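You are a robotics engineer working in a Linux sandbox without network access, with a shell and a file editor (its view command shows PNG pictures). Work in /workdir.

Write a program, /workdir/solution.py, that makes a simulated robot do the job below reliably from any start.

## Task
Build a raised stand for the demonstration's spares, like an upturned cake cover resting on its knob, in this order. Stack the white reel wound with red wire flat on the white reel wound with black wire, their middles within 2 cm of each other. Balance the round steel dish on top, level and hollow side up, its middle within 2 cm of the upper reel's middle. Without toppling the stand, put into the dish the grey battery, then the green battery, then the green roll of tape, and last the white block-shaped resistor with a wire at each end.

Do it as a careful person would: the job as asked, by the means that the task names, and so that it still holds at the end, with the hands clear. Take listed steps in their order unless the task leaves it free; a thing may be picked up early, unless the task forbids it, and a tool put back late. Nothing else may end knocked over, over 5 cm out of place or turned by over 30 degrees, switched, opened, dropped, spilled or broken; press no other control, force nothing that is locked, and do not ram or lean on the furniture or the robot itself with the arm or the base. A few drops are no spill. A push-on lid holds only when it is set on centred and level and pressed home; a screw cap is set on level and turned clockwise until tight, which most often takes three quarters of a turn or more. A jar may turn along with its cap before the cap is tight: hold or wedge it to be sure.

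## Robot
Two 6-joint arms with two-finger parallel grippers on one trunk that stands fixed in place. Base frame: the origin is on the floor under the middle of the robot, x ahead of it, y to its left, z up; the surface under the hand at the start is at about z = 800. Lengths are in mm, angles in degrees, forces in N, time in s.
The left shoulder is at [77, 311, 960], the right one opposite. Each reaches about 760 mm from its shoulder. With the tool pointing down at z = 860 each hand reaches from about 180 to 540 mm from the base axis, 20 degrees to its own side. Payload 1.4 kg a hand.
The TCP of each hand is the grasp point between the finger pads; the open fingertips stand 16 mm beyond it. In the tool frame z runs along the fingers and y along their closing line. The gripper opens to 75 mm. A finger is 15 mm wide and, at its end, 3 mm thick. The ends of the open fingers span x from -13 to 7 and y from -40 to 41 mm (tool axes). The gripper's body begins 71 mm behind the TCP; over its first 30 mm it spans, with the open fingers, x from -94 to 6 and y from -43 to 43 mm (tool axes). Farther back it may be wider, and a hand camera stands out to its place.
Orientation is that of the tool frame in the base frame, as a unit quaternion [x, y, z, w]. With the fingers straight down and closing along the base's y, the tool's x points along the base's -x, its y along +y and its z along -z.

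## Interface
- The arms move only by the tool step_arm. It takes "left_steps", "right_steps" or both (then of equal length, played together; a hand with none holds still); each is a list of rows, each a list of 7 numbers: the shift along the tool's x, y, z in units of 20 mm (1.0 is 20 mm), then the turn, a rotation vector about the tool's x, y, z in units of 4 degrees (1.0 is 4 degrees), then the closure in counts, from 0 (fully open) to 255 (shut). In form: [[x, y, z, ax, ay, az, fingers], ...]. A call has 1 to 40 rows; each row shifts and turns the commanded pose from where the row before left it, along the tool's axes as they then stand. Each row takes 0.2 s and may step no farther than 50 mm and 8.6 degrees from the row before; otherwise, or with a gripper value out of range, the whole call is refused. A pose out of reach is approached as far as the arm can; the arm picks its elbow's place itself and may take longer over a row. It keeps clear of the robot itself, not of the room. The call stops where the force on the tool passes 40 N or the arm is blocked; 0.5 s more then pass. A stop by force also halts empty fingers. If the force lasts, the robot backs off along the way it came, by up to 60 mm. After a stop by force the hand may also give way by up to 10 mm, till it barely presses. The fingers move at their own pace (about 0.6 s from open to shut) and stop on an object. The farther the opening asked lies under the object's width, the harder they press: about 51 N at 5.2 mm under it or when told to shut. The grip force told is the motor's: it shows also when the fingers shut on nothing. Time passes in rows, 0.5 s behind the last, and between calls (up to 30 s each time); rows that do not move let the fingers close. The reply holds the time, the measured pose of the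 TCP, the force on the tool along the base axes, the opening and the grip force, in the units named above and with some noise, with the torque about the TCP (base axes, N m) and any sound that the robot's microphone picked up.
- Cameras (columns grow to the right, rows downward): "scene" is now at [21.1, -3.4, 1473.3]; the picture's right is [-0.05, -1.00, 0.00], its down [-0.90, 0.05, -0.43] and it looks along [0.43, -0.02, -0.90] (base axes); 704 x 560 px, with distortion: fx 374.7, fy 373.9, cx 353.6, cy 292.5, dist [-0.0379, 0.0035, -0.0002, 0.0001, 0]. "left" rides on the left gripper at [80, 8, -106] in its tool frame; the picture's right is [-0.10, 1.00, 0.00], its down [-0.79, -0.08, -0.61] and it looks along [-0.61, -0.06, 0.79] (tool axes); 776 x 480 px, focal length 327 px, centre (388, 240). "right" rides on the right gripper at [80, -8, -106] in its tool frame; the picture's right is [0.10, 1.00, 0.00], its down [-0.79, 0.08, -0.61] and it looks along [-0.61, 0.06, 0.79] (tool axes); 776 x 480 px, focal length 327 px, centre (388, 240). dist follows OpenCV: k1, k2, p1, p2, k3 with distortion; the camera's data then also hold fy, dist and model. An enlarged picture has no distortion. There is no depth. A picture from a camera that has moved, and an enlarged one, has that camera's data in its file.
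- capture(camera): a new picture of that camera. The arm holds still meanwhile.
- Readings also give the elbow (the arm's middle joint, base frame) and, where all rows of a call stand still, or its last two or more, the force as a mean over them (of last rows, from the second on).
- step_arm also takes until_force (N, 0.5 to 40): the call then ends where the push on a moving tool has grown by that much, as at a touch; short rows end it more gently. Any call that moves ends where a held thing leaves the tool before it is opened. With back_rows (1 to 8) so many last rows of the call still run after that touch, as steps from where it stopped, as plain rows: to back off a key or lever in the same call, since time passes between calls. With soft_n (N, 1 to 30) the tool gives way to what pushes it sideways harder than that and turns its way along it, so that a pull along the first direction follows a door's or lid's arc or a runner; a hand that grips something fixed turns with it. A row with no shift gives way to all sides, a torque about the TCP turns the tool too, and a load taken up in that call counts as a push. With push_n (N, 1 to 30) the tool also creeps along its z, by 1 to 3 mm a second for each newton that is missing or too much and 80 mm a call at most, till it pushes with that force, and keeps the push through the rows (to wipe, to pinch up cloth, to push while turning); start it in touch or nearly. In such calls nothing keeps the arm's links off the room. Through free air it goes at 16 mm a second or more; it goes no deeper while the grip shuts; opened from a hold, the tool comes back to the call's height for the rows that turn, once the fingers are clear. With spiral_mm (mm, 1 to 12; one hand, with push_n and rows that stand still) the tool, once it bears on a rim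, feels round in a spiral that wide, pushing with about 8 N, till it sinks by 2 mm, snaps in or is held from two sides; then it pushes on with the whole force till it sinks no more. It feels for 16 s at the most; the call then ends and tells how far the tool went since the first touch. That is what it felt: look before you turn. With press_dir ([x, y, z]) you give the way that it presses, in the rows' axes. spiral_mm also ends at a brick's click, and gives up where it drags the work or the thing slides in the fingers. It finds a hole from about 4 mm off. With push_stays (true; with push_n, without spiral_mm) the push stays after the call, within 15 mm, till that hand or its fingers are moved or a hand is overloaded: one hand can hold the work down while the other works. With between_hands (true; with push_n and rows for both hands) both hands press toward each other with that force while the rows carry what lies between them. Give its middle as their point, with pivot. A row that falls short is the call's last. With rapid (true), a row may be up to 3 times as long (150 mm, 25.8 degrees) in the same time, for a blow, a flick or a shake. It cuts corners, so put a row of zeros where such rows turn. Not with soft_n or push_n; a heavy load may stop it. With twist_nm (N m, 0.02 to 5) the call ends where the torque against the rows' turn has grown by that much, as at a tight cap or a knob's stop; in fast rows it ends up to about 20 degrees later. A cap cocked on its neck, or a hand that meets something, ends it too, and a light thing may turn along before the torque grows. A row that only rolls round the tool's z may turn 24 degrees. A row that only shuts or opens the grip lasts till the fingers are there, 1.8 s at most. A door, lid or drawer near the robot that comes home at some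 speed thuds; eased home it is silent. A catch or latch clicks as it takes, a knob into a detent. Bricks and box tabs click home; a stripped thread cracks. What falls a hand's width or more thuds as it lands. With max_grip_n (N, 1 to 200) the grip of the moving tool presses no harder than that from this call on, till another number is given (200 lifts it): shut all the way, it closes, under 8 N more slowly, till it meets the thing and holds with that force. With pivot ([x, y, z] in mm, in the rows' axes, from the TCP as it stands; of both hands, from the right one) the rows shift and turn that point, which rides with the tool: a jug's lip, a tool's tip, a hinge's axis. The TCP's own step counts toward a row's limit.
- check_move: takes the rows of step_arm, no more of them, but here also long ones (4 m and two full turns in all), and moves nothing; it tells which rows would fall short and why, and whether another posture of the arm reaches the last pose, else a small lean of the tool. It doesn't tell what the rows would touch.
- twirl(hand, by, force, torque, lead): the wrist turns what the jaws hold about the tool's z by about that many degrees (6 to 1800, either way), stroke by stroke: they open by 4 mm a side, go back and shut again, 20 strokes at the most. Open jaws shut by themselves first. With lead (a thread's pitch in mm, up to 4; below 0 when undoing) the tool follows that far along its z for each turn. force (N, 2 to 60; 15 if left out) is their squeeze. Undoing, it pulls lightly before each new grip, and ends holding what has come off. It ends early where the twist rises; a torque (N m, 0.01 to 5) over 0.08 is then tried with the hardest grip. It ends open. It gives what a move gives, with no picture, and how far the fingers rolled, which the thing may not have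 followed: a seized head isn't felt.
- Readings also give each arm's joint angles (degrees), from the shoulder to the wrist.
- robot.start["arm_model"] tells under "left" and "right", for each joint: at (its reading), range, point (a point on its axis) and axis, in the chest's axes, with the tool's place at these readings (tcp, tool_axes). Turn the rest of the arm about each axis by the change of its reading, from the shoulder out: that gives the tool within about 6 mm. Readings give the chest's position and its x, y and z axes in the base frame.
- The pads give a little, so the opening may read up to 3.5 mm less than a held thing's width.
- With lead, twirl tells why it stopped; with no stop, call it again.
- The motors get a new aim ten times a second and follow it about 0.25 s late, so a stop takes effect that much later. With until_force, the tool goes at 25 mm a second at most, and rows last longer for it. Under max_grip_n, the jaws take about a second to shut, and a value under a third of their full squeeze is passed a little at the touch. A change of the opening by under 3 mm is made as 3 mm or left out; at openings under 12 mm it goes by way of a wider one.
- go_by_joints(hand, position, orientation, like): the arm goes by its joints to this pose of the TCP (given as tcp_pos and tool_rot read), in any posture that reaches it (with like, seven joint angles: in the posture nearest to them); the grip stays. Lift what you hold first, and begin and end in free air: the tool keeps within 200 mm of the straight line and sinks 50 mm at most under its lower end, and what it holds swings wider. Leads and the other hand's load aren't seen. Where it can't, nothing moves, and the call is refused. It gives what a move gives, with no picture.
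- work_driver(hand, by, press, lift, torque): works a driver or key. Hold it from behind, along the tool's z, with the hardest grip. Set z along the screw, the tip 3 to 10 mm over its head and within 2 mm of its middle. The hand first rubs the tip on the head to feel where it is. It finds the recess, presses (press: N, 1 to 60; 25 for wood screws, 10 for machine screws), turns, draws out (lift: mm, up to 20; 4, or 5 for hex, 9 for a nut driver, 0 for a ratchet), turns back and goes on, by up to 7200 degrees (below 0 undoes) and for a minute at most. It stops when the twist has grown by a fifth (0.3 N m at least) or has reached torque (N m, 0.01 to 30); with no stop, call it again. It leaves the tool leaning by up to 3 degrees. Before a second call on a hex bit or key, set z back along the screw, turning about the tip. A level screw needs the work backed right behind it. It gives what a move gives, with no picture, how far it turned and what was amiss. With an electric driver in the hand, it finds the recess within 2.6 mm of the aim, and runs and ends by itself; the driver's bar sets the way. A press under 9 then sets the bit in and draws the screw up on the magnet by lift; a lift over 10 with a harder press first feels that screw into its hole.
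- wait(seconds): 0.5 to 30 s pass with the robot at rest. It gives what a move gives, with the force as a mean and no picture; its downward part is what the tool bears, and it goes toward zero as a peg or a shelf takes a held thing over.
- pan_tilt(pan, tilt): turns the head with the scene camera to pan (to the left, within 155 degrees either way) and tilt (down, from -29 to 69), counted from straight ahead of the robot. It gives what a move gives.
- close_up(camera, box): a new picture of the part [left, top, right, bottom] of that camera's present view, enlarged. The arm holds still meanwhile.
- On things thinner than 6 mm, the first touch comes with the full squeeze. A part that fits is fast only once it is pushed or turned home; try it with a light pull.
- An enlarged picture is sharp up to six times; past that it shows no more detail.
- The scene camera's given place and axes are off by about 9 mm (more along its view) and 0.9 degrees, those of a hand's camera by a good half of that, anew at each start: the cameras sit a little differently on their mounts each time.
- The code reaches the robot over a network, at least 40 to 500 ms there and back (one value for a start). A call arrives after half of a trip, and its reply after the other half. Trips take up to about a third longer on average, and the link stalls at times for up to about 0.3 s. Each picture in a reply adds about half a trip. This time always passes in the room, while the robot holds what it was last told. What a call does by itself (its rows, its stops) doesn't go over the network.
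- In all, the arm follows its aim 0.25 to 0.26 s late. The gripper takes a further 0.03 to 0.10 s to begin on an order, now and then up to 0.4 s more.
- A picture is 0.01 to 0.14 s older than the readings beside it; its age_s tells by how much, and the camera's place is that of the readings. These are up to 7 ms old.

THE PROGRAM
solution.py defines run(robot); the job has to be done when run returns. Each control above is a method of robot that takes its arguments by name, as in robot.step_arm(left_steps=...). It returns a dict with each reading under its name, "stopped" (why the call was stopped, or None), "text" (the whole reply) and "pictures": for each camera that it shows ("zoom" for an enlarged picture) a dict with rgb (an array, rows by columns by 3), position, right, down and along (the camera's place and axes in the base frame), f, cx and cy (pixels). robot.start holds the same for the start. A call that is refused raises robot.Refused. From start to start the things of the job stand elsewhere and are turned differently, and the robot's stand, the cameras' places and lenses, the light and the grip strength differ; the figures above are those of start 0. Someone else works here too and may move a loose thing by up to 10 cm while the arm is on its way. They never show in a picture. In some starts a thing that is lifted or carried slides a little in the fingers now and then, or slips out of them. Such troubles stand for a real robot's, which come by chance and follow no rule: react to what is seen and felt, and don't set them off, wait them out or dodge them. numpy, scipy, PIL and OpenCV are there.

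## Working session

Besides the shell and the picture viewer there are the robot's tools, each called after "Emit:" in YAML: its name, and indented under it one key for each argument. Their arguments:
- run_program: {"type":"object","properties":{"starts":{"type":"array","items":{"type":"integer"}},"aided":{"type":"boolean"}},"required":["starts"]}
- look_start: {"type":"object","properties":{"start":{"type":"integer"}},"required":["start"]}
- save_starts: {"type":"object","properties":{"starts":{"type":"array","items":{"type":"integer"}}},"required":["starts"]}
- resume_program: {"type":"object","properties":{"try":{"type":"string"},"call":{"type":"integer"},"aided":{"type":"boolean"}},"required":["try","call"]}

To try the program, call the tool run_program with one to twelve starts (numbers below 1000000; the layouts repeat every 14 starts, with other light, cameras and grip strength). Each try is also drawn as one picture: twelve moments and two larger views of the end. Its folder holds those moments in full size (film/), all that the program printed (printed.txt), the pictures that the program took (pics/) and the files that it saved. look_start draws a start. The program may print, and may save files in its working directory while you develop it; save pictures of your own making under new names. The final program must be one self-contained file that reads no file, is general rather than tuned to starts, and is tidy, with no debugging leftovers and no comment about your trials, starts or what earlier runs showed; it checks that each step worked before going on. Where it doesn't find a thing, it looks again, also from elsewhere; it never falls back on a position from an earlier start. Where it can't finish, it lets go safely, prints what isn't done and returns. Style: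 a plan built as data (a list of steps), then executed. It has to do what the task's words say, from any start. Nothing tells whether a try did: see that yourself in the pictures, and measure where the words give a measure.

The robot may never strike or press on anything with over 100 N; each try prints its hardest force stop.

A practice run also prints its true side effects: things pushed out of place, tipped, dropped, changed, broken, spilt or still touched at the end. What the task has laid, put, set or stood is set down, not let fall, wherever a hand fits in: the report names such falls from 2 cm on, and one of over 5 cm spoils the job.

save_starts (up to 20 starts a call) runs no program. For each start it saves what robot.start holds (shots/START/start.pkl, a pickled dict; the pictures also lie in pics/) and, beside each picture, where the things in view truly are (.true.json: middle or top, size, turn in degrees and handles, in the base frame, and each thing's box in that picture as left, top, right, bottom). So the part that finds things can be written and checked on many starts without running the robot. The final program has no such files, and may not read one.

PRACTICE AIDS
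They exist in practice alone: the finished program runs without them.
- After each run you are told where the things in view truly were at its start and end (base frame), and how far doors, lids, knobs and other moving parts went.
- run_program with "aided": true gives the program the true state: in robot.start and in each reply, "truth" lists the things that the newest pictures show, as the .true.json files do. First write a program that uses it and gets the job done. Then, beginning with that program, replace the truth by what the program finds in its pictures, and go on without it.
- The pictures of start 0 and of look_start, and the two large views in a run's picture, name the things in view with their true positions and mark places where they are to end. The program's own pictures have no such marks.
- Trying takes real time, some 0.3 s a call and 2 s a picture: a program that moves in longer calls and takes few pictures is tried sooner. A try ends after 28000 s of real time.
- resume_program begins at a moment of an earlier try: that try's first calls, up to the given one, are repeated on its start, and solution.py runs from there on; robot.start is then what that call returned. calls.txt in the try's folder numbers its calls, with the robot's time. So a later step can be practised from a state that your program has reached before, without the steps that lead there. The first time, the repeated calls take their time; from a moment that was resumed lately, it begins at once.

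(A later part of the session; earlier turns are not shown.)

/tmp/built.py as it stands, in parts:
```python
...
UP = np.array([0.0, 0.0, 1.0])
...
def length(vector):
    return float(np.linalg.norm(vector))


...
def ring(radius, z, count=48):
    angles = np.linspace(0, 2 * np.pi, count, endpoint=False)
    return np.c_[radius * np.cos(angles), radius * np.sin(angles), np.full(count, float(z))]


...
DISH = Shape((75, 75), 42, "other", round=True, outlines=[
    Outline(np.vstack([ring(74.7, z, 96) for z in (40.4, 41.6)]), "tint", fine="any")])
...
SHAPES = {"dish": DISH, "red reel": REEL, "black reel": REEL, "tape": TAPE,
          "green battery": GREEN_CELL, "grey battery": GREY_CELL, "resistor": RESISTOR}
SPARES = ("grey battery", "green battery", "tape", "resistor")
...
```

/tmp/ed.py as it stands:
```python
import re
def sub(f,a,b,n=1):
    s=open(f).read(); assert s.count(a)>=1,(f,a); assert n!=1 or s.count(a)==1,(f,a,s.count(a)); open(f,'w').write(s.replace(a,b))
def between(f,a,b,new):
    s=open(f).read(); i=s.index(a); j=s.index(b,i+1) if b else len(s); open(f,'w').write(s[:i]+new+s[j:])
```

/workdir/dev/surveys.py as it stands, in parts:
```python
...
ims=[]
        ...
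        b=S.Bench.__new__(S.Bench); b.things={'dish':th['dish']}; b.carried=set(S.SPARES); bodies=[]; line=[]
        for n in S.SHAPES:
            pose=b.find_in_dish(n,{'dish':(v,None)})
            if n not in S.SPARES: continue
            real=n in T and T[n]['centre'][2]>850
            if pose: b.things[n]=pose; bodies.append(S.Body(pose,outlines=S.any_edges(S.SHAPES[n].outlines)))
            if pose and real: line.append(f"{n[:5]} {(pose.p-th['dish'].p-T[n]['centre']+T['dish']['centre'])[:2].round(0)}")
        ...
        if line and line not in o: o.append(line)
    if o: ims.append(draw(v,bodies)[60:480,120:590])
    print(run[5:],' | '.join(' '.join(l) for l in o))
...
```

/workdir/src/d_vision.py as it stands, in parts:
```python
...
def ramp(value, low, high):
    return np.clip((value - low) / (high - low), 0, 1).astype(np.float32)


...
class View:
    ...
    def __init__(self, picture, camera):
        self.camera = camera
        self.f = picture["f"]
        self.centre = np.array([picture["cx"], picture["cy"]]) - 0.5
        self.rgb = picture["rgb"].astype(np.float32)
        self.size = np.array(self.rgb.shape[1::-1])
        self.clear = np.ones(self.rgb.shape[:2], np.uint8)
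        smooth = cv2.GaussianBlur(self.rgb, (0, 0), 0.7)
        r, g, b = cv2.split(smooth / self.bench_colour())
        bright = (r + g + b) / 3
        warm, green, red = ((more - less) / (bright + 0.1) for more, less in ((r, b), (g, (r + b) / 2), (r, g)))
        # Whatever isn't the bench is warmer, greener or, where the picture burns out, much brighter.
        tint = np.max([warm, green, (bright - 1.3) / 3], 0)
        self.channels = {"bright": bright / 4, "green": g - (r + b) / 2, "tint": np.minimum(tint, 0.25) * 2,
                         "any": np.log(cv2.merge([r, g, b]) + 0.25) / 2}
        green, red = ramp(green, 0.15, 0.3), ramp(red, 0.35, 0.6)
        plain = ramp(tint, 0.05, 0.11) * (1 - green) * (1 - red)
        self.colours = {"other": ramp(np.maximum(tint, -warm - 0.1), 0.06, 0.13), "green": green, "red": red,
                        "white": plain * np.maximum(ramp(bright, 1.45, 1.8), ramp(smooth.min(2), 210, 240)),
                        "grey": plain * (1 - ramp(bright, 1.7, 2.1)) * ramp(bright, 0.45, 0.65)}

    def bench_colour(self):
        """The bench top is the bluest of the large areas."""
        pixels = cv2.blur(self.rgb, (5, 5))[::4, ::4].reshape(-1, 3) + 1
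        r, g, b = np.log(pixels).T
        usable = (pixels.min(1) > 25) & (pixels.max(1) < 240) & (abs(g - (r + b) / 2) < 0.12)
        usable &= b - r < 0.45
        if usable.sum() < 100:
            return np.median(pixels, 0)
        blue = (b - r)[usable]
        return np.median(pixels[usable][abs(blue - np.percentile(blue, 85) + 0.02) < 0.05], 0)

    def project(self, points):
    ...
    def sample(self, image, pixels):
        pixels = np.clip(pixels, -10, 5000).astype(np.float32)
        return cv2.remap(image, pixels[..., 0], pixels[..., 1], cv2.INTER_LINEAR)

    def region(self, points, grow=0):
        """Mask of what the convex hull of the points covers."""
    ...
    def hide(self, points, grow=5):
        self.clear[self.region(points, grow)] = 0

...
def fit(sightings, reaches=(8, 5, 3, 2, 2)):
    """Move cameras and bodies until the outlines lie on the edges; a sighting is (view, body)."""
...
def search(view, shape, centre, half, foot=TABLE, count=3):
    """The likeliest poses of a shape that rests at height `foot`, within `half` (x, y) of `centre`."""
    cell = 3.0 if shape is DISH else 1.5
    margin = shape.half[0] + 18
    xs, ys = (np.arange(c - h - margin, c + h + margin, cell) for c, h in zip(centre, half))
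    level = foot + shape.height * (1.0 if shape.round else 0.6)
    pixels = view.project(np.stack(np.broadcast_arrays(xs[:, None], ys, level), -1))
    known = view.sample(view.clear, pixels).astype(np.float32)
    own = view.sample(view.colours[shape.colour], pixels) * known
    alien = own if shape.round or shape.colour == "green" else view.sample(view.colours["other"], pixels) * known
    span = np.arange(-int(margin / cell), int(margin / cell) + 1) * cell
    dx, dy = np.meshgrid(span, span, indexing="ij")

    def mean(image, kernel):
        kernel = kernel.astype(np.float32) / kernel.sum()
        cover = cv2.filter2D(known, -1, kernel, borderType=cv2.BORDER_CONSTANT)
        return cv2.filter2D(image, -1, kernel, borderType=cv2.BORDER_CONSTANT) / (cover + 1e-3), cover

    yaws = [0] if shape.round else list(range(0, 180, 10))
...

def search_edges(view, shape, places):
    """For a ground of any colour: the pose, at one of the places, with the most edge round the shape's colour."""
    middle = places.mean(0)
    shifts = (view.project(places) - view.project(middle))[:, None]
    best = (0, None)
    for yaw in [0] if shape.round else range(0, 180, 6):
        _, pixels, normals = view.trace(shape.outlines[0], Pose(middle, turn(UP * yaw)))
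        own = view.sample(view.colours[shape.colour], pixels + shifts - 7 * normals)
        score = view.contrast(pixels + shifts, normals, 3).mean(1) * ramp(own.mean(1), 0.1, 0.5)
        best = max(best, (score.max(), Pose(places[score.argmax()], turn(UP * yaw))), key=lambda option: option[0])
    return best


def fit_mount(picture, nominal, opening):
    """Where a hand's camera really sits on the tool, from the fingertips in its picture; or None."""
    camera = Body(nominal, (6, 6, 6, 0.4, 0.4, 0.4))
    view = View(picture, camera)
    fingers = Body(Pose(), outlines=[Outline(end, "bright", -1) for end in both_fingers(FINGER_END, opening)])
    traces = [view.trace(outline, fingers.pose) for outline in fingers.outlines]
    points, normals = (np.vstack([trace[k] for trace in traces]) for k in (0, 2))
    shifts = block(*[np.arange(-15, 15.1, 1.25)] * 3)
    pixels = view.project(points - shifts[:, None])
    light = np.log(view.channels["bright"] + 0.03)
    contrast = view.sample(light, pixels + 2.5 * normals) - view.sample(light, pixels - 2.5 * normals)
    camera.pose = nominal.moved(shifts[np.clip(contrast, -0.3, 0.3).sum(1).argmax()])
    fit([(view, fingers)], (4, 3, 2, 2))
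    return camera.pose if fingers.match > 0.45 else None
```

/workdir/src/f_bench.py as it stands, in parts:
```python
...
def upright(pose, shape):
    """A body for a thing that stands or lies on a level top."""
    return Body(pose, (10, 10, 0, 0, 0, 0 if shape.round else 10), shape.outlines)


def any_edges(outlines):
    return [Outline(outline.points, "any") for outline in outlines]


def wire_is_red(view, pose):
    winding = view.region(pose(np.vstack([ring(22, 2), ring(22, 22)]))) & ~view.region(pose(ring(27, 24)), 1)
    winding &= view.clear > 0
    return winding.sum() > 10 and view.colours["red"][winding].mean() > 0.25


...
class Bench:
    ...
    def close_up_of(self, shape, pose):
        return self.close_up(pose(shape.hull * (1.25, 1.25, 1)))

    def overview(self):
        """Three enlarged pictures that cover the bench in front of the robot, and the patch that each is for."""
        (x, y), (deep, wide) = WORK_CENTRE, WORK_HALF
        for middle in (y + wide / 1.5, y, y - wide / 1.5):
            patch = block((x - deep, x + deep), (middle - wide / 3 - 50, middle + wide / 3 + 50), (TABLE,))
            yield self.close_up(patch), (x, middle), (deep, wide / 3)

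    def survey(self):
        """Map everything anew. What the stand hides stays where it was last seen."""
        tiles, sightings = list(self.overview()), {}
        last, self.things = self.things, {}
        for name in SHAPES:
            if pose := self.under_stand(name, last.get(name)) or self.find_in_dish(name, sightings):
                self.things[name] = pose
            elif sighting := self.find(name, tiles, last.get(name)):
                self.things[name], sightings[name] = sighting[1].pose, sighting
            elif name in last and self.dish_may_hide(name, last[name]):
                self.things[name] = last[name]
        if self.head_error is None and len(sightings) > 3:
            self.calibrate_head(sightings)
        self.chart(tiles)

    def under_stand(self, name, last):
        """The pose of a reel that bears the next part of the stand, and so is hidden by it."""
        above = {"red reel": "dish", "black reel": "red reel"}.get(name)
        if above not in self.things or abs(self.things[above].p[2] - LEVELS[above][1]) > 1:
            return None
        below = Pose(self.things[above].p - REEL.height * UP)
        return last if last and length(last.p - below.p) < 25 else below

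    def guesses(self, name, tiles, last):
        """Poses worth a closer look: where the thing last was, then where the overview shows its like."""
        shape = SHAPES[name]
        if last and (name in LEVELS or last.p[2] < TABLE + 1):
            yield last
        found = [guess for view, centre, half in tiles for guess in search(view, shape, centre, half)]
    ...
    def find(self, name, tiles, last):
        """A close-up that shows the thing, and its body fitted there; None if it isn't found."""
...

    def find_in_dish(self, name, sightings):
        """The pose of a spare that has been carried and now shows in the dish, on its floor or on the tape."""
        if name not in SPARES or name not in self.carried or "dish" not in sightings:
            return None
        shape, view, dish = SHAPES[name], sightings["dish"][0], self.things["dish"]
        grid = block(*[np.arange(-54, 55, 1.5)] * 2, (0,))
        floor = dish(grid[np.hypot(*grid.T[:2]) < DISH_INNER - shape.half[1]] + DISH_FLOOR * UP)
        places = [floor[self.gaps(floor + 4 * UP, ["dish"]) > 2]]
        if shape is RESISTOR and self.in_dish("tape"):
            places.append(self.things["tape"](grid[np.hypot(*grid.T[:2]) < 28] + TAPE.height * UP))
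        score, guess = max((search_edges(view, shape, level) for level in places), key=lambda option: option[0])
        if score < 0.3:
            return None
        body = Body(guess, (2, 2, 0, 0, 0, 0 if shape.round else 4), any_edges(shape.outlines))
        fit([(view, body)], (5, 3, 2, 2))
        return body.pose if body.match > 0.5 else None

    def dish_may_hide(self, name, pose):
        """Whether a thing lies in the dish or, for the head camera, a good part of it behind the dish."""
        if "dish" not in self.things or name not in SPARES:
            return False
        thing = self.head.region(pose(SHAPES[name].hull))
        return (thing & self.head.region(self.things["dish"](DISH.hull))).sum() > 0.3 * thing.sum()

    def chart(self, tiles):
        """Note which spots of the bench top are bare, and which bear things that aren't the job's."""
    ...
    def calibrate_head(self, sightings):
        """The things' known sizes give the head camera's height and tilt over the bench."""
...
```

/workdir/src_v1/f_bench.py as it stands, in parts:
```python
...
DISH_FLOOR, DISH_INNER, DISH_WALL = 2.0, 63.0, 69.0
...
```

View /tmp/m1.png

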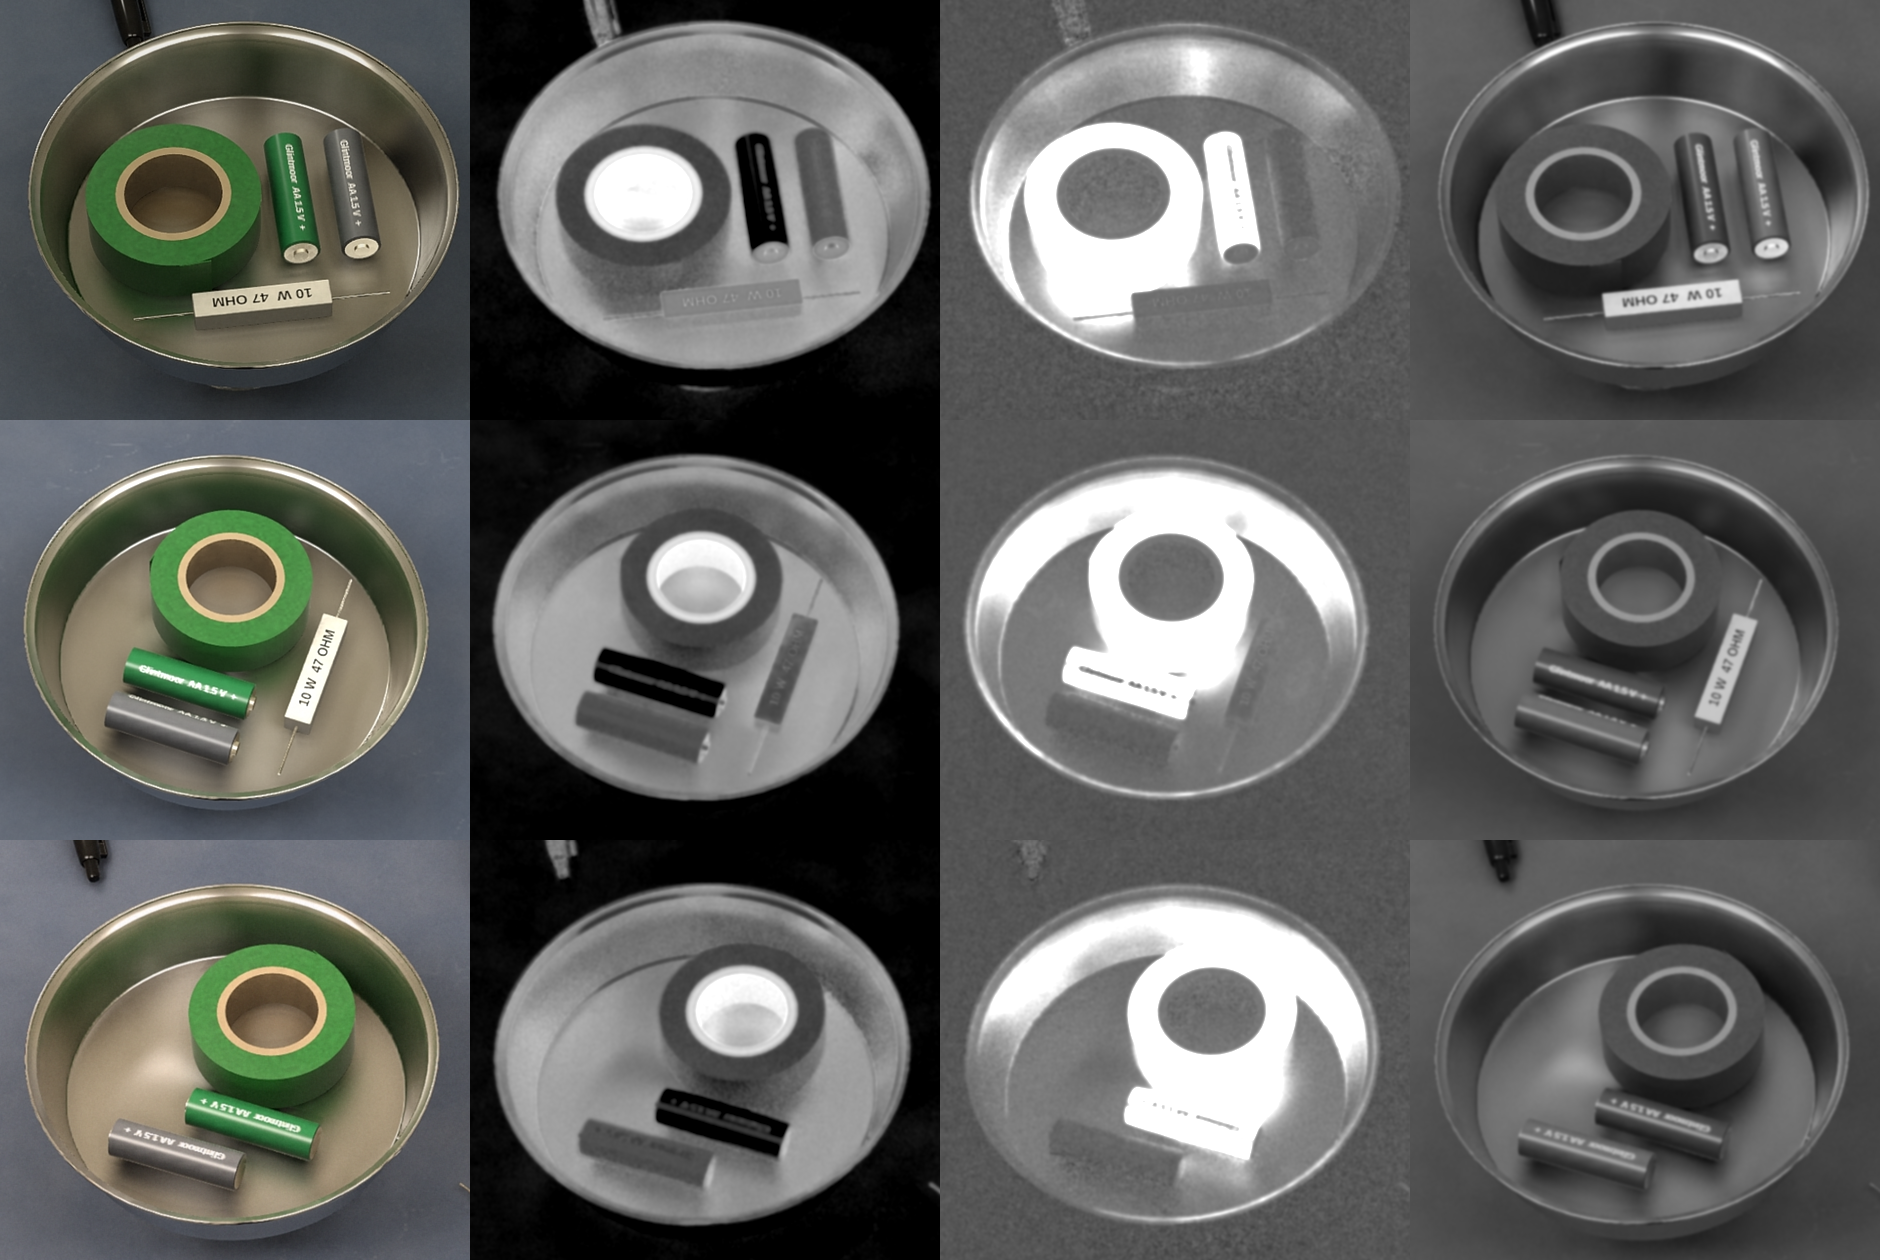

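```bash
cd /workdir && cat > /tmp/e10.py <<'E'
from ed import *
f='src/d_vision.py'
between(f,'def search_edges(','def fit_mount(','')
between(f,'        smooth = cv2.GaussianBlur(self.rgb','    def bench_colour','''        smooth = cv2.GaussianBlur(self.rgb, (0, 0), 0.7)
        r, g, b = cv2.split(smooth / self.bench_colour())
        self.bright = (r + g + b) / 3
        self.warm, self.green, red = (excess / (self.bright + 0.1) for excess in (r - b, g - (r + b) / 2, r - g))
        # Whatever isn't the bench is warmer, greener or, where the picture burns out, much brighter.
        tint = np.max([self.warm, self.green, (self.bright - 1.3) / 3], 0)
        self.channels = {"bright": self.bright / 4, "green": g - (r + b) / 2, "tint": np.minimum(tint, 0.25) * 2,
                         "any": np.log(cv2.merge([r, g, b]) + 0.25) / 2}
        green, red = ramp(self.green, 0.15, 0.3), ramp(red, 0.35, 0.6)
        plain = ramp(tint, 0.05, 0.11) * (1 - green) * (1 - red)
        self.colours = {"other": ramp(np.maximum(tint, -self.warm - 0.1), 0.06, 0.13), "green": green, "red": red,
                        "white": plain * np.maximum(ramp(self.bright, 1.45, 1.8), ramp(smooth.min(2), 210, 240)),
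                        "grey": plain * (1 - ramp(self.bright, 1.7, 2.1)) * ramp(self.bright, 0.45, 0.65)}

    def against_steel(self, region):
        """Measure the colours against the steel in a region instead: the spares are less warm, or brighter."""
        steel = region & (self.green < 0.08)
        cool = np.percentile(self.warm[steel], 75) - self.warm
        light = self.bright - max(1.5, np.percentile(self.bright[steel], 70))
        white = ramp(light, 0.1, 0.4) * region
        grey = ramp(cool, 0.05, 0.1) * (1 - ramp(self.green, 0.03, 0.08)) * (1 - white) * region
        self.colours = {"white": white, "grey": grey, "green": ramp(self.green, 0.25, 0.4) * ramp(cool, 0.1, 0.16)}
        self.channels.update(green=cool.astype(np.float32), tint=np.maximum(cool * 2, light / 2).astype(np.float32))

''')
sub(f,'''    alien = own if shape.round or shape.colour == "green" else view.sample(view.colours["other"], pixels) * known
''','''    alone = not shape.round and shape.colour != "green" and "other" in view.colours
    alien = view.sample(view.colours["other"], pixels) * known if alone else own
''')
f='src/f_bench.py'
between(f,'def any_edges(','def wire_is_red(','')
between(f,'    def survey(self):','    def under_stand','''    def survey(self):
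        """Map everything anew. What the stand hides stays where it was last seen."""
        tiles, sightings = list(self.overview()), {}
        last, self.things = self.things, {}
        for name in SHAPES:
            if pose := self.under_stand(name, last.get(name)):
                self.things[name] = pose
            elif sighting := self.find(name, tiles, last.get(name)):
                self.things[name], sightings[name] = sighting[1].pose, sighting
        if "dish" in self.things:
            self.look_into_dish([name for name in SHAPES if name in SPARES and name not in self.things], last)
        if self.head_error is None and len(sightings) > 3:
            self.calibrate_head(sightings)
        self.chart(tiles)

    def look_into_dish(self, missing, last):
        """Map the spares that aren't on the open bench."""
        dish = self.things["dish"]
        if self.carried.intersection(missing):
            view = self.close_up_of(DISH, dish)
            view.against_steel(view.region(dish(ring(70, DISH.height))))
        for name in missing:
            if name in self.carried and (pose := self.find_in_dish(name, view)):
                self.things[name] = pose
            elif name in last and self.dish_may_hide(name, last[name]):
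                self.things[name] = last[name]

''')
between(f,'    def find_in_dish(','    def dish_may_hide(','''    def find_in_dish(self, name, view):
        """The pose of a spare on the dish's floor, or None."""
        shape, floor = SHAPES[name], self.things["dish"](DISH_FLOOR * UP)
        for _, guess in search(view, shape, floor[:2], (45, 45), floor[2]):
            body = upright(guess, shape)
            fit([(view, body)], (12, 8, 5, 4))
            if body.match > 0.35 and length(body.pose.p - floor) < DISH_INNER - shape.half[1]:
                view.hide(body.pose(shape.outlines[0].points), 0)
                return body.pose
        return None

''')
sub(f,'''        if "dish" not in self.things or name not in SPARES:
            return False
        thing = self.head''','''        thing = self.head''')
f='dev/surveys.py'
sub(f,'''        for n in S.SHAPES:
            pose=b.find_in_dish(n,{'dish':(v,None)})
            if n not in S.SPARES: continue
''','''        v.against_steel(v.region(th['dish'](S.ring(70,42))))
        for n in S.SHAPES:
            if n not in S.SPARES: continue
            pose=b.find_in_dish(n,v)
''')
sub(f,'S.any_edges(S.SHAPES[n].outlines)','S.SHAPES[n].outlines')
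sub(f,'if o: ims.append','if o: v.clear[:]=1; ims.append')
E
./py /tmp/e10.py; ./py dev/surveys.py runs/009_start{0,2,3}
```

```text
009_start0 grey  [ 1. -0.] | green [ 1. -0.] grey  [ 1. -1.] | tape [-0. -0.] green [ 1. -0.] grey  [ 1. -1.] | tape [-0. -0.] green [ 1. -0.] grey  [ 1. -1.] resis [ 0. -0.]
009_start2 grey  [0. 1.] | green [-0.  0.] grey  MISSED | tape [-0. -0.] green [-0.  0.] grey  MISSED | tape [-0. -0.] green [-0.  0.] grey  MISSED resis [ 4. -0.]
009_start3 grey  [-1. -1.] | green [-0. -0.] grey  MISSED | tape [-1. -0.] green [-1. -2.] grey  MISSED resis FALSE | tape [-1. -0.] green [-1. -2.] grey  MISSED | tape [-1. -0.] green [0. 0.] grey  MISSED
```

```bash
cd /workdir && ls && wc -l src/*.py && cat src/a_head.py src/b_geom.py src/c_shapes.py
```

```text
__pycache__
build
dev
pics
py
runs
shots
solution.py
src
src_v1
src_v2
start0
   17 src/a_head.py
   78 src/b_geom.py
  135 src/c_shapes.py
  233 src/d_vision.py
  211 src/e_arm.py
  391 src/f_bench.py
  206 src/g_plan.py
  236 src/h_job.py
 1507 total
"""Stack two reels, balance a dish on them and put four spares into the dish.

Lengths are in mm and angles in degrees. The head camera maps the bench. The arms'
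readings are only roughly true, so each hand finds its own place in that map from
its camera before it takes or leaves anything.
"""
from dataclasses import dataclass, field

import cv2
import numpy as np
from scipy import ndimage
from scipy.optimize import least_squares
from scipy.spatial import cKDTree
from scipy.spatial.transform import Rotation

TABLE = 800.0
UP = np.array([0.0, 0.0, 1.0])


# ---------------------------------------------------------------- geometry

def turn(vector):
    """Rotation matrix of a rotation vector."""
    return Rotation.from_rotvec(np.radians(vector)).as_matrix()


def turn_of(matrix):
    """Rotation vector of a rotation matrix."""
    return np.degrees(Rotation.from_matrix(matrix).as_rotvec())


def length(vector):
    return float(np.linalg.norm(vector))


def heading(angle):
    return np.array([np.cos(np.radians(angle)), np.sin(np.radians(angle)), 0.0])


def bearing(vector):
    return float(np.degrees(np.arctan2(vector[1], vector[0])))


def wrapped(angle):
    return (angle + 180) % 360 - 180


def squared_up(matrix):
    """The rotation nearest to a matrix of rounded axes."""
    return Rotation.from_matrix(matrix).as_matrix()


class Pose:
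    """A rigid frame: place p and axes R (as columns)."""

    def __init__(self, p=(0, 0, 0), R=None):
        self.p = np.array(p, float)
        self.R = np.eye(3) if R is None else np.array(R, float)

    def __matmul__(self, other):
        return Pose(self.p + self.R @ other.p, self.R @ other.R)

    def __call__(self, points):
        return np.asarray(points, float) @ self.R.T + self.p

    def inverse(self):
        return Pose(-self.R.T @ self.p, self.R.T)

    def moved(self, shift, by=(0, 0, 0)):
        return Pose(self.p + shift, turn(by) @ self.R)

    def minus(self, other):
        """The shift and the turn that lead from the other pose to this one."""
        return np.r_[self.p - other.p, turn_of(self.R @ other.R.T)]

    @property
    def yaw(self):
        return bearing(self.R[:, 0])

    @property
    def tilt(self):
        return float(np.degrees(np.arccos(np.clip(self.R[2, 2], -1, 1))))


def ring(radius, z, count=48):
    angles = np.linspace(0, 2 * np.pi, count, endpoint=False)
    return np.c_[radius * np.cos(angles), radius * np.sin(angles), np.full(count, float(z))]


def block(xs, ys, zs):
    return np.array([[x, y, z] for x in xs for y in ys for z in zs], float)


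def lying_cylinder(radius, half):
    return np.vstack([ring(radius, x, 24)[:, [2, 0, 1]] for x in (-half, half)]) + radius * UP


# ---------------------------------------------------------------- the things

@dataclass
class Outline:
    """The convex outline of some points: `channel` is higher inside it (sign 1) or lower (-1).

    The channel "any" takes every change of colour for an edge. The `fine` channel serves for the last pixels.
    """
    points: np.ndarray
    channel: str
    sign: int = 1
    fine: str = None


@dataclass
class Shape:
    """A kind of thing. Its origin is the middle of its foot; a long thing lies along its x."""
    half: tuple
    height: float
    colour: str
    outlines: list
    round: bool = False
    wires: float = 0.0

    @property
    def reach(self):
        return self.half[0] + self.wires

    @property
    def hull(self):
        if self.round:
            return np.vstack([ring(self.half[0], z, 24) for z in (0, self.height)])
        x, y = self.reach, self.half[1]
        return block((-x, x), (-y, y), (0, self.height))

    @property
    def skin(self):
        """Points spread over the thing's sides, for keeping it clear of others."""
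        if self.round:
            return np.vstack([self.hull, ring(self.half[0] / 2, 0, 8)])
        x, y = self.half
        wires = block(np.linspace(-self.reach, self.reach, 15), (0,), (self.height / 2,))
        return np.vstack([block(np.linspace(-x, x, 7), (-y, y), (0, self.height)), wires])


REEL = Shape((27, 27), 24, "white", round=True, outlines=[
    Outline(ring(27, 24), "bright"), Outline(ring(5.85, 24), "bright", -1)])
DISH = Shape((75, 75), 42, "other", round=True, outlines=[
    Outline(np.vstack([ring(74.7, z, 96) for z in (40.4, 41.6)]), "tint", fine="any")])
TAPE = Shape((31, 31), 19, "green", round=True, outlines=[
    Outline(np.vstack([ring(31, 0), ring(31, 19)]), "green"), Outline(ring(20.25, 19), "green", -1)])
GREY_CELL = Shape((25, 7), 14, "grey", [Outline(lying_cylinder(7.2, 24.3), "tint")])
GREEN_CELL = Shape((25, 7), 14, "green", [Outline(lying_cylinder(7.2, 24.3), "tint")])
RESISTOR = Shape((24, 5), 9, "white", [Outline(block((-24, 24), (-5, 5), (0, 9)), "tint", fine="any")], wires=21)

SHAPES = {"dish": DISH, "red reel": REEL, "black reel": REEL, "tape": TAPE,
          "green battery": GREEN_CELL, "grey battery": GREY_CELL, "resistor": RESISTOR}
SPARES = ("grey battery", "green battery", "tape", "resistor")

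# The dish stands on a narrow foot. Its floor's height and radius, and the slope of its wall:
DISH_FOOT, DISH_FLOOR, DISH_INNER, DISH_SLOPE = 45.0, 14.0, 63.5, 18.0
DISH_PROFILE = [(0, 1), (DISH_FOOT, 1), (DISH_FOOT, 10), (0, 10), (DISH_INNER, 10), (71, 39), (74, 41)]


@dataclass
class Body:
    """Something whose pose is fitted; `slack` is how far it may be from `prior` (3 shifts, 3 turns)."""
    pose: Pose
    slack: tuple = (0, 0, 0, 0, 0, 0)
    outlines: list = field(default_factory=list)
    prior: Pose = None
    match: float = 0.0
    seen: float = 0.0

    def __post_init__(self):
        self.prior = self.prior or self.pose


# ---------------------------------------------------------------- a hand, in its tool frame

FULL_OPENING = 75.0
TIP = np.array([-0.5, 0.0, 16.0])
FINGER_SLANT = 21.0
# Cuts through a finger: z, far x, near x, thickness.
FINGER_CUTS = [(16, -6, 5, 3), (10, -11, 5, 4), (4, -17, 6, 5), (-2, -22, 6, 6), (-8, -28, 6, 7),
               (-14, -35, 7, 9.5), (-20, -42, 7, 12), (-26, -49, 7, 14.5), (-32, -57, 8, 17),
               (-38, -68, 8, 19.5), (-44, -92, 8, 22), (-54, -92, 8, 22)]
FINGER_END = np.array([[5, 0, 16], [5, 2.8, 16.2], [-5.9, 0, 16], [5.5, 6.1, -4], [7, 0, -4],
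                       [-18, 0, 2.4], [-24.6, 0, -8]])
PALM = block(np.linspace(-94, 8, 6), np.linspace(-45, 45, 5), (-56, -80))
WRIST = np.vstack([ring(36, z, 12) for z in (-90, -130, -170, -210)]) + [-44, 0, 0]
CAMERA = np.vstack([block((62, 80, 100), (-26, 0, 26), (-90, -108, -126)), block((20, 40), (-8, 8), (-112,))])


def both_fingers(points, opening):
    finger = points + [0, opening / 2, 0]
    return [finger, finger * [1, -1, 1]]


def finger_points(cuts):
    return np.vstack([block(np.linspace(far, near, 4), (0, thick), (z,)) for z, far, near, thick in cuts])


FINGER = finger_points(FINGER_CUTS)


def hand_parts(opening):
    """Nearly convex pieces that make up a hand; the last two are out of its camera's sight."""
    pieces = [finger_points(FINGER_CUTS[:5]), finger_points(FINGER_CUTS[4:10]), finger_points(FINGER_CUTS[9:])]
    return [part for piece in pieces for part in both_fingers(piece, opening)] + [PALM, WRIST, CAMERA]


def hand_points(opening):
    return np.vstack([*both_fingers(FINGER, opening), PALM, WRIST, CAMERA])


DOWN = np.diag([-1.0, 1.0, -1.0])


def tool_axes(yaw, lean=0.0, side=0.0):
    """Fingers down and the camera behind; `lean` swings the tips ahead and `side` to the left."""
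    return turn(UP * yaw) @ turn((0, -lean, 0)) @ turn((side, 0, 0)) @ DOWN


def tool_yaw(axes):
    return bearing(axes[:, 1]) - 90


def lifted(tool, height):
    """The tool drawn up by that much, in the plane of its pads."""
    across = tool.R[:, 1]
    way = UP - across * across[2]
    return tool.moved(way / way[2] * height)
```

```bash
cd /workdir && cat src/d_vision.py
```

```text
# ---------------------------------------------------------------- pictures

def ramp(value, low, high):
    return np.clip((value - low) / (high - low), 0, 1).astype(np.float32)


def camera_pose(picture):
    axes = np.column_stack([picture[axis] for axis in ("right", "down", "along")])
    return Pose(picture["position"], squared_up(axes))


class View:
    """An undistorted picture, its colours measured against those of the bench top."""

    def __init__(self, picture, camera):
        self.camera = camera
        self.f = picture["f"]
        self.centre = np.array([picture["cx"], picture["cy"]]) - 0.5
        self.rgb = picture["rgb"].astype(np.float32)
        self.size = np.array(self.rgb.shape[1::-1])
        self.clear = np.ones(self.rgb.shape[:2], np.uint8)
        smooth = cv2.GaussianBlur(self.rgb, (0, 0), 0.7)
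        r, g, b = cv2.split(smooth / self.bench_colour())
        self.bright = (r + g + b) / 3
        self.warm, self.green, red = (excess / (self.bright + 0.1) for excess in (r - b, g - (r + b) / 2, r - g))
        # Whatever isn't the bench is warmer, greener or, where the picture burns out, much brighter.
        tint = np.max([self.warm, self.green, (self.bright - 1.3) / 3], 0)
        self.channels = {"bright": self.bright / 4, "green": g - (r + b) / 2, "tint": np.minimum(tint, 0.25) * 2,
                         "any": np.log(cv2.merge([r, g, b]) + 0.25) / 2}
        green, red = ramp(self.green, 0.15, 0.3), ramp(red, 0.35, 0.6)
        plain = ramp(tint, 0.05, 0.11) * (1 - green) * (1 - red)
        self.colours = {"other": ramp(np.maximum(tint, -self.warm - 0.1), 0.06, 0.13), "green": green, "red": red,
                        "white": plain * np.maximum(ramp(self.bright, 1.45, 1.8), ramp(smooth.min(2), 210, 240)),
                        "grey": plain * (1 - ramp(self.bright, 1.7, 2.1)) * ramp(self.bright, 0.45, 0.65)}

    def against_steel(self, region):
        """Measure the colours against the steel in a region instead: the spares are less warm, or brighter."""
        steel = region & (self.green < 0.08)
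        cool = np.percentile(self.warm[steel], 75) - self.warm
        light = self.bright - max(1.5, np.percentile(self.bright[steel], 70))
        white = ramp(light, 0.1, 0.4) * region
        grey = ramp(cool, 0.05, 0.1) * (1 - ramp(self.green, 0.03, 0.08)) * (1 - white) * region
        self.colours = {"white": white, "grey": grey, "green": ramp(self.green, 0.25, 0.4) * ramp(cool, 0.1, 0.16)}
        self.channels.update(green=cool.astype(np.float32), tint=np.maximum(cool * 2, light / 2).astype(np.float32))

    def bench_colour(self):
        """The bench top is the bluest of the large areas."""
        pixels = cv2.blur(self.rgb, (5, 5))[::4, ::4].reshape(-1, 3) + 1
        r, g, b = np.log(pixels).T
        usable = (pixels.min(1) > 25) & (pixels.max(1) < 240) & (abs(g - (r + b) / 2) < 0.12)
        usable &= b - r < 0.45
        if usable.sum() < 100:
            return np.median(pixels, 0)
        blue = (b - r)[usable]
        return np.median(pixels[usable][abs(blue - np.percentile(blue, 85) + 0.02) < 0.05], 0)

    def project(self, points):
        local = self.camera.pose.inverse()(points)
        return self.centre + self.f * local[..., :2] / np.maximum(local[..., 2:], 1.0)

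    def shows(self, point, margin=0):
        pixel = self.project(point)
        return bool((pixel > -margin).all() and (pixel < self.size + margin).all())

    def on_level(self, pixel, level):
        """Where a pixel's ray meets a level plane."""
        eye = self.camera.pose
        ray = eye.R @ np.r_[(pixel - self.centre) / self.f, 1]
        return eye.p + ray * (level - eye.p[2]) / ray[2]

    def sample(self, image, pixels):
        pixels = np.clip(pixels, -10, 5000).astype(np.float32)
        return cv2.remap(image, pixels[..., 0], pixels[..., 1], cv2.INTER_LINEAR)

    def region(self, points, grow=0):
        """Mask of what the convex hull of the points covers."""
        mask = np.zeros_like(self.clear)
        hull = cv2.convexHull(np.clip(self.project(points), -9000, 9000).astype(np.int32))
        cv2.fillConvexPoly(mask, hull, 1)
        if grow:
            cv2.polylines(mask, [hull], True, int(grow > 0), 2 * abs(grow))
        return mask > 0

    def hide(self, points, grow=5):
        self.clear[self.region(points, grow)] = 0

    def trace(self, outline, pose):
        """Points along the outline as seen from here, with their pixels and outward normals."""
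        points = pose(outline.points)
        pixels = self.project(points)
        order = cv2.convexHull(pixels.astype(np.float32), returnPoints=False)[:, 0]
        order = np.r_[order, order[0]]
        points, pixels = points[order], pixels[order]
        sides = np.diff(pixels, axis=0)
        run = np.r_[0, np.cumsum(np.linalg.norm(sides, axis=1) + 1e-6)]
        count = int(np.clip(run[-1] / 4, 8, 120))
        at = (np.arange(count) + 0.5) * run[-1] / count
        side = np.searchsorted(run, at) - 1
        share = ((at - run[side]) / np.diff(run)[side])[:, None]
        points = points[side] * (1 - share) + points[side + 1] * share
        normals = sides[side][:, ::-1] * [1, -1] / np.diff(run)[side, None]
        return points, self.project(points), normals

    def contrast(self, pixels, normals, step):
        """How plainly the colour changes across these pixels, from 0 to 1."""
        outside, inside = (self.sample(self.channels["any"], pixels + k * normals) for k in (step, -step))
        return np.tanh(np.linalg.norm(outside - inside, axis=2) / 0.07)

    def edges(self, outline, pose, reach):
        """For each point of the outline: how far out the picture's edge is, if it is found at all."""
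        points, pixels, normals = self.trace(outline, pose)
        steps = np.arange(-reach - 2, reach + 2.1, 0.5)
        lines = pixels[:, None] + steps[:, None] * normals[:, None]
        along = normals[:, None, ::-1] * [-1, 1]
        channel = outline.fine if outline.fine and reach <= 3 else outline.channel
        profile = sum(self.sample(self.channels[channel], lines + k * along) for k in (-1.5, 0, 1.5))
        rise = ndimage.gaussian_filter1d(profile / 3, 1.6, axis=1, order=1)[:, 3:-3] * 2
        fall = np.linalg.norm(rise, axis=2) if channel == "any" else -outline.sign * rise
        steps = steps[3:-3]
        peak = (fall[:, 1:-1] >= fall[:, :-2]) & (fall[:, 1:-1] > fall[:, 2:]) & (fall[:, 1:-1] > 0.018)
        merit = peak * fall[:, 1:-1] / (1 + (steps[1:-1] / reach) ** 2)
        best, rows = merit.argmax(1) + 1, np.arange(len(points))
        before, top, after = (fall[rows, best + k] for k in (-1, 0, 1))
        offset = steps[best] + 0.25 * (before - after) / np.minimum(before - 2 * top + after, -1e-9)
        visible = self.sample(self.clear, lines).min(1) > 0
        return points, pixels + np.clip(offset, -99, 99)[:, None] * normals, normals, visible, merit.max(1) > 0


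def fit(sightings, reaches=(8, 5, 3, 2, 2)):
    """Move cameras and bodies until the outlines lie on the edges; a sighting is (view, body)."""
    bodies = list({id(b): b for view, body in sightings for b in (view.camera, body)}.values())
    column = {id(body): 6 * k for k, body in enumerate(bodies)}
    traces = [(view, body, outline) for view, body in sightings for outline in body.outlines]
    slack = np.r_[np.concatenate([body.slack for body in bodies]), np.full(len(traces), 0.4)]
    free = slack > 0
    swell = np.zeros(len(traces))
    for reach in reaches:
        found = []
        for view, body, outline in traces:
            points, *rest = view.edges(outline, body.pose, reach)
            found.append((body.pose.inverse()(points), *rest))
        for _ in range(3):
            off = np.r_[np.concatenate([body.pose.minus(body.prior) for body in bodies]), swell]
            stiffness = np.where(free, 1 / np.maximum(slack, 1e-6) ** 2, 0)
            normal, pull = np.diag(stiffness), -stiffness * off
            tally = {id(body): np.zeros(3) for body in bodies}
            for k, ((view, body, _), (local, edge, normals, visible, hit)) in enumerate(zip(traces, found)):
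                points, camera = body.pose(local), view.camera.pose
                miss = ((edge - view.project(points)) * normals).sum(1) - swell[k]
                x = camera.inverse()(points)
                slope = np.c_[normals, -(normals * x[:, :2]).sum(1) / x[:, 2]] * view.f / x[:, 2:]
                slope = slope @ camera.R.T
                rows = np.zeros((len(points), len(slack)))
                for who, sign in ((body, 1), (view.camera, -1)):
                    lever = np.radians(np.cross(points - who.pose.p, slope))
                    rows[:, column[id(who)]:column[id(who)] + 6] = sign * np.c_[slope, lever]
                rows[:, 6 * len(bodies) + k] = 1
                weight = visible * hit / (1 + (miss / (0.3 * reach)) ** 2) ** 2
                normal += rows.T @ (rows * weight[:, None])
                pull += rows.T @ (weight * miss)
                tally[id(body)] += (visible & hit & (abs(miss) < 1.3)).sum(), visible.sum(), len(visible)
            step = np.zeros(len(slack))
            step[free] = np.linalg.solve(normal[np.ix_(free, free)], pull[free])
            for k, body in enumerate(bodies):
                body.pose = body.pose.moved(step[6 * k:6 * k + 3], step[6 * k + 3:6 * k + 6])
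            swell += step[6 * len(bodies):]
    for body in bodies:
        good, visible, total = tally[id(body)]
        body.match, body.seen = good / max(visible, 1), visible / max(total, 1)


def search(view, shape, centre, half, foot=TABLE, count=3):
    """The likeliest poses of a shape that rests at height `foot`, within `half` (x, y) of `centre`."""
    cell = 3.0 if shape is DISH else 1.5
    margin = shape.half[0] + 18
    xs, ys = (np.arange(c - h - margin, c + h + margin, cell) for c, h in zip(centre, half))
    level = foot + shape.height * (1.0 if shape.round else 0.6)
    pixels = view.project(np.stack(np.broadcast_arrays(xs[:, None], ys, level), -1))
    known = view.sample(view.clear, pixels).astype(np.float32)
    own = view.sample(view.colours[shape.colour], pixels) * known
    alone = not shape.round and shape.colour != "green" and "other" in view.colours
    alien = view.sample(view.colours["other"], pixels) * known if alone else own
    span = np.arange(-int(margin / cell), int(margin / cell) + 1) * cell
    dx, dy = np.meshgrid(span, span, indexing="ij")

    def mean(image, kernel):
        kernel = kernel.astype(np.float32) / kernel.sum()
        cover = cv2.filter2D(known, -1, kernel, borderType=cv2.BORDER_CONSTANT)
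        return cv2.filter2D(image, -1, kernel, borderType=cv2.BORDER_CONSTANT) / (cover + 1e-3), cover

    yaws = [0] if shape.round else list(range(0, 180, 10))
    scores = []
    for yaw in yaws:
        c, s, _ = heading(yaw)
        if shape.round:
            out = np.hypot(dx, dy) - shape.half[0]
        else:
            out = np.maximum(abs(c * dx + s * dy) - shape.half[0], abs(c * dy - s * dx) - shape.half[1])
        hollow = (out < -10) & (shape is TAPE)
        inside, cover = mean(own, (out < -1) & ~hollow)
        around, _ = mean(alien, (out > 5) & (out < 12) | hollow & (out < -15))
        scores.append((inside - around) * ramp(cover, 0.3, 0.7))
    scores = np.array(scores)
    score, poses = scores.max(0), []
    while len(poses) < count and score.max() > 0.3:
        i, j = np.unravel_index(score.argmax(), score.shape)
        poses.append((float(score[i, j]), Pose((xs[i], ys[j], foot), turn(UP * yaws[scores[:, i, j].argmax()]))))
        score = np.where(np.hypot(xs[:, None] - xs[i], ys - ys[j]) < 1.3 * shape.half[0], 0, score)
    return poses


def search_near(view, shape, pose, window):
    """The shape's likeliest pose within a window round this one; None if nothing like it is there."""
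    guesses = [guess for score, guess in search(view, shape, pose.p[:2], (window, window), pose.p[2]) if score > 0.4]
    return next((guess for guess in guesses if length(guess.p - pose.p) < 1.5 * window), None)


def fit_mount(picture, nominal, opening):
    """Where a hand's camera really sits on the tool, from the fingertips in its picture; or None."""
    camera = Body(nominal, (6, 6, 6, 0.4, 0.4, 0.4))
    view = View(picture, camera)
    fingers = Body(Pose(), outlines=[Outline(end, "bright", -1) for end in both_fingers(FINGER_END, opening)])
    traces = [view.trace(outline, fingers.pose) for outline in fingers.outlines]
    points, normals = (np.vstack([trace[k] for trace in traces]) for k in (0, 2))
    shifts = block(*[np.arange(-15, 15.1, 1.25)] * 3)
    pixels = view.project(points - shifts[:, None])
    light = np.log(view.channels["bright"] + 0.03)
    contrast = view.sample(light, pixels + 2.5 * normals) - view.sample(light, pixels - 2.5 * normals)
    camera.pose = nominal.moved(shifts[np.clip(contrast, -0.3, 0.3).sum(1).argmax()])
    fit([(view, fingers)], (4, 3, 2, 2))
    return camera.pose if fingers.match > 0.45 else None
```

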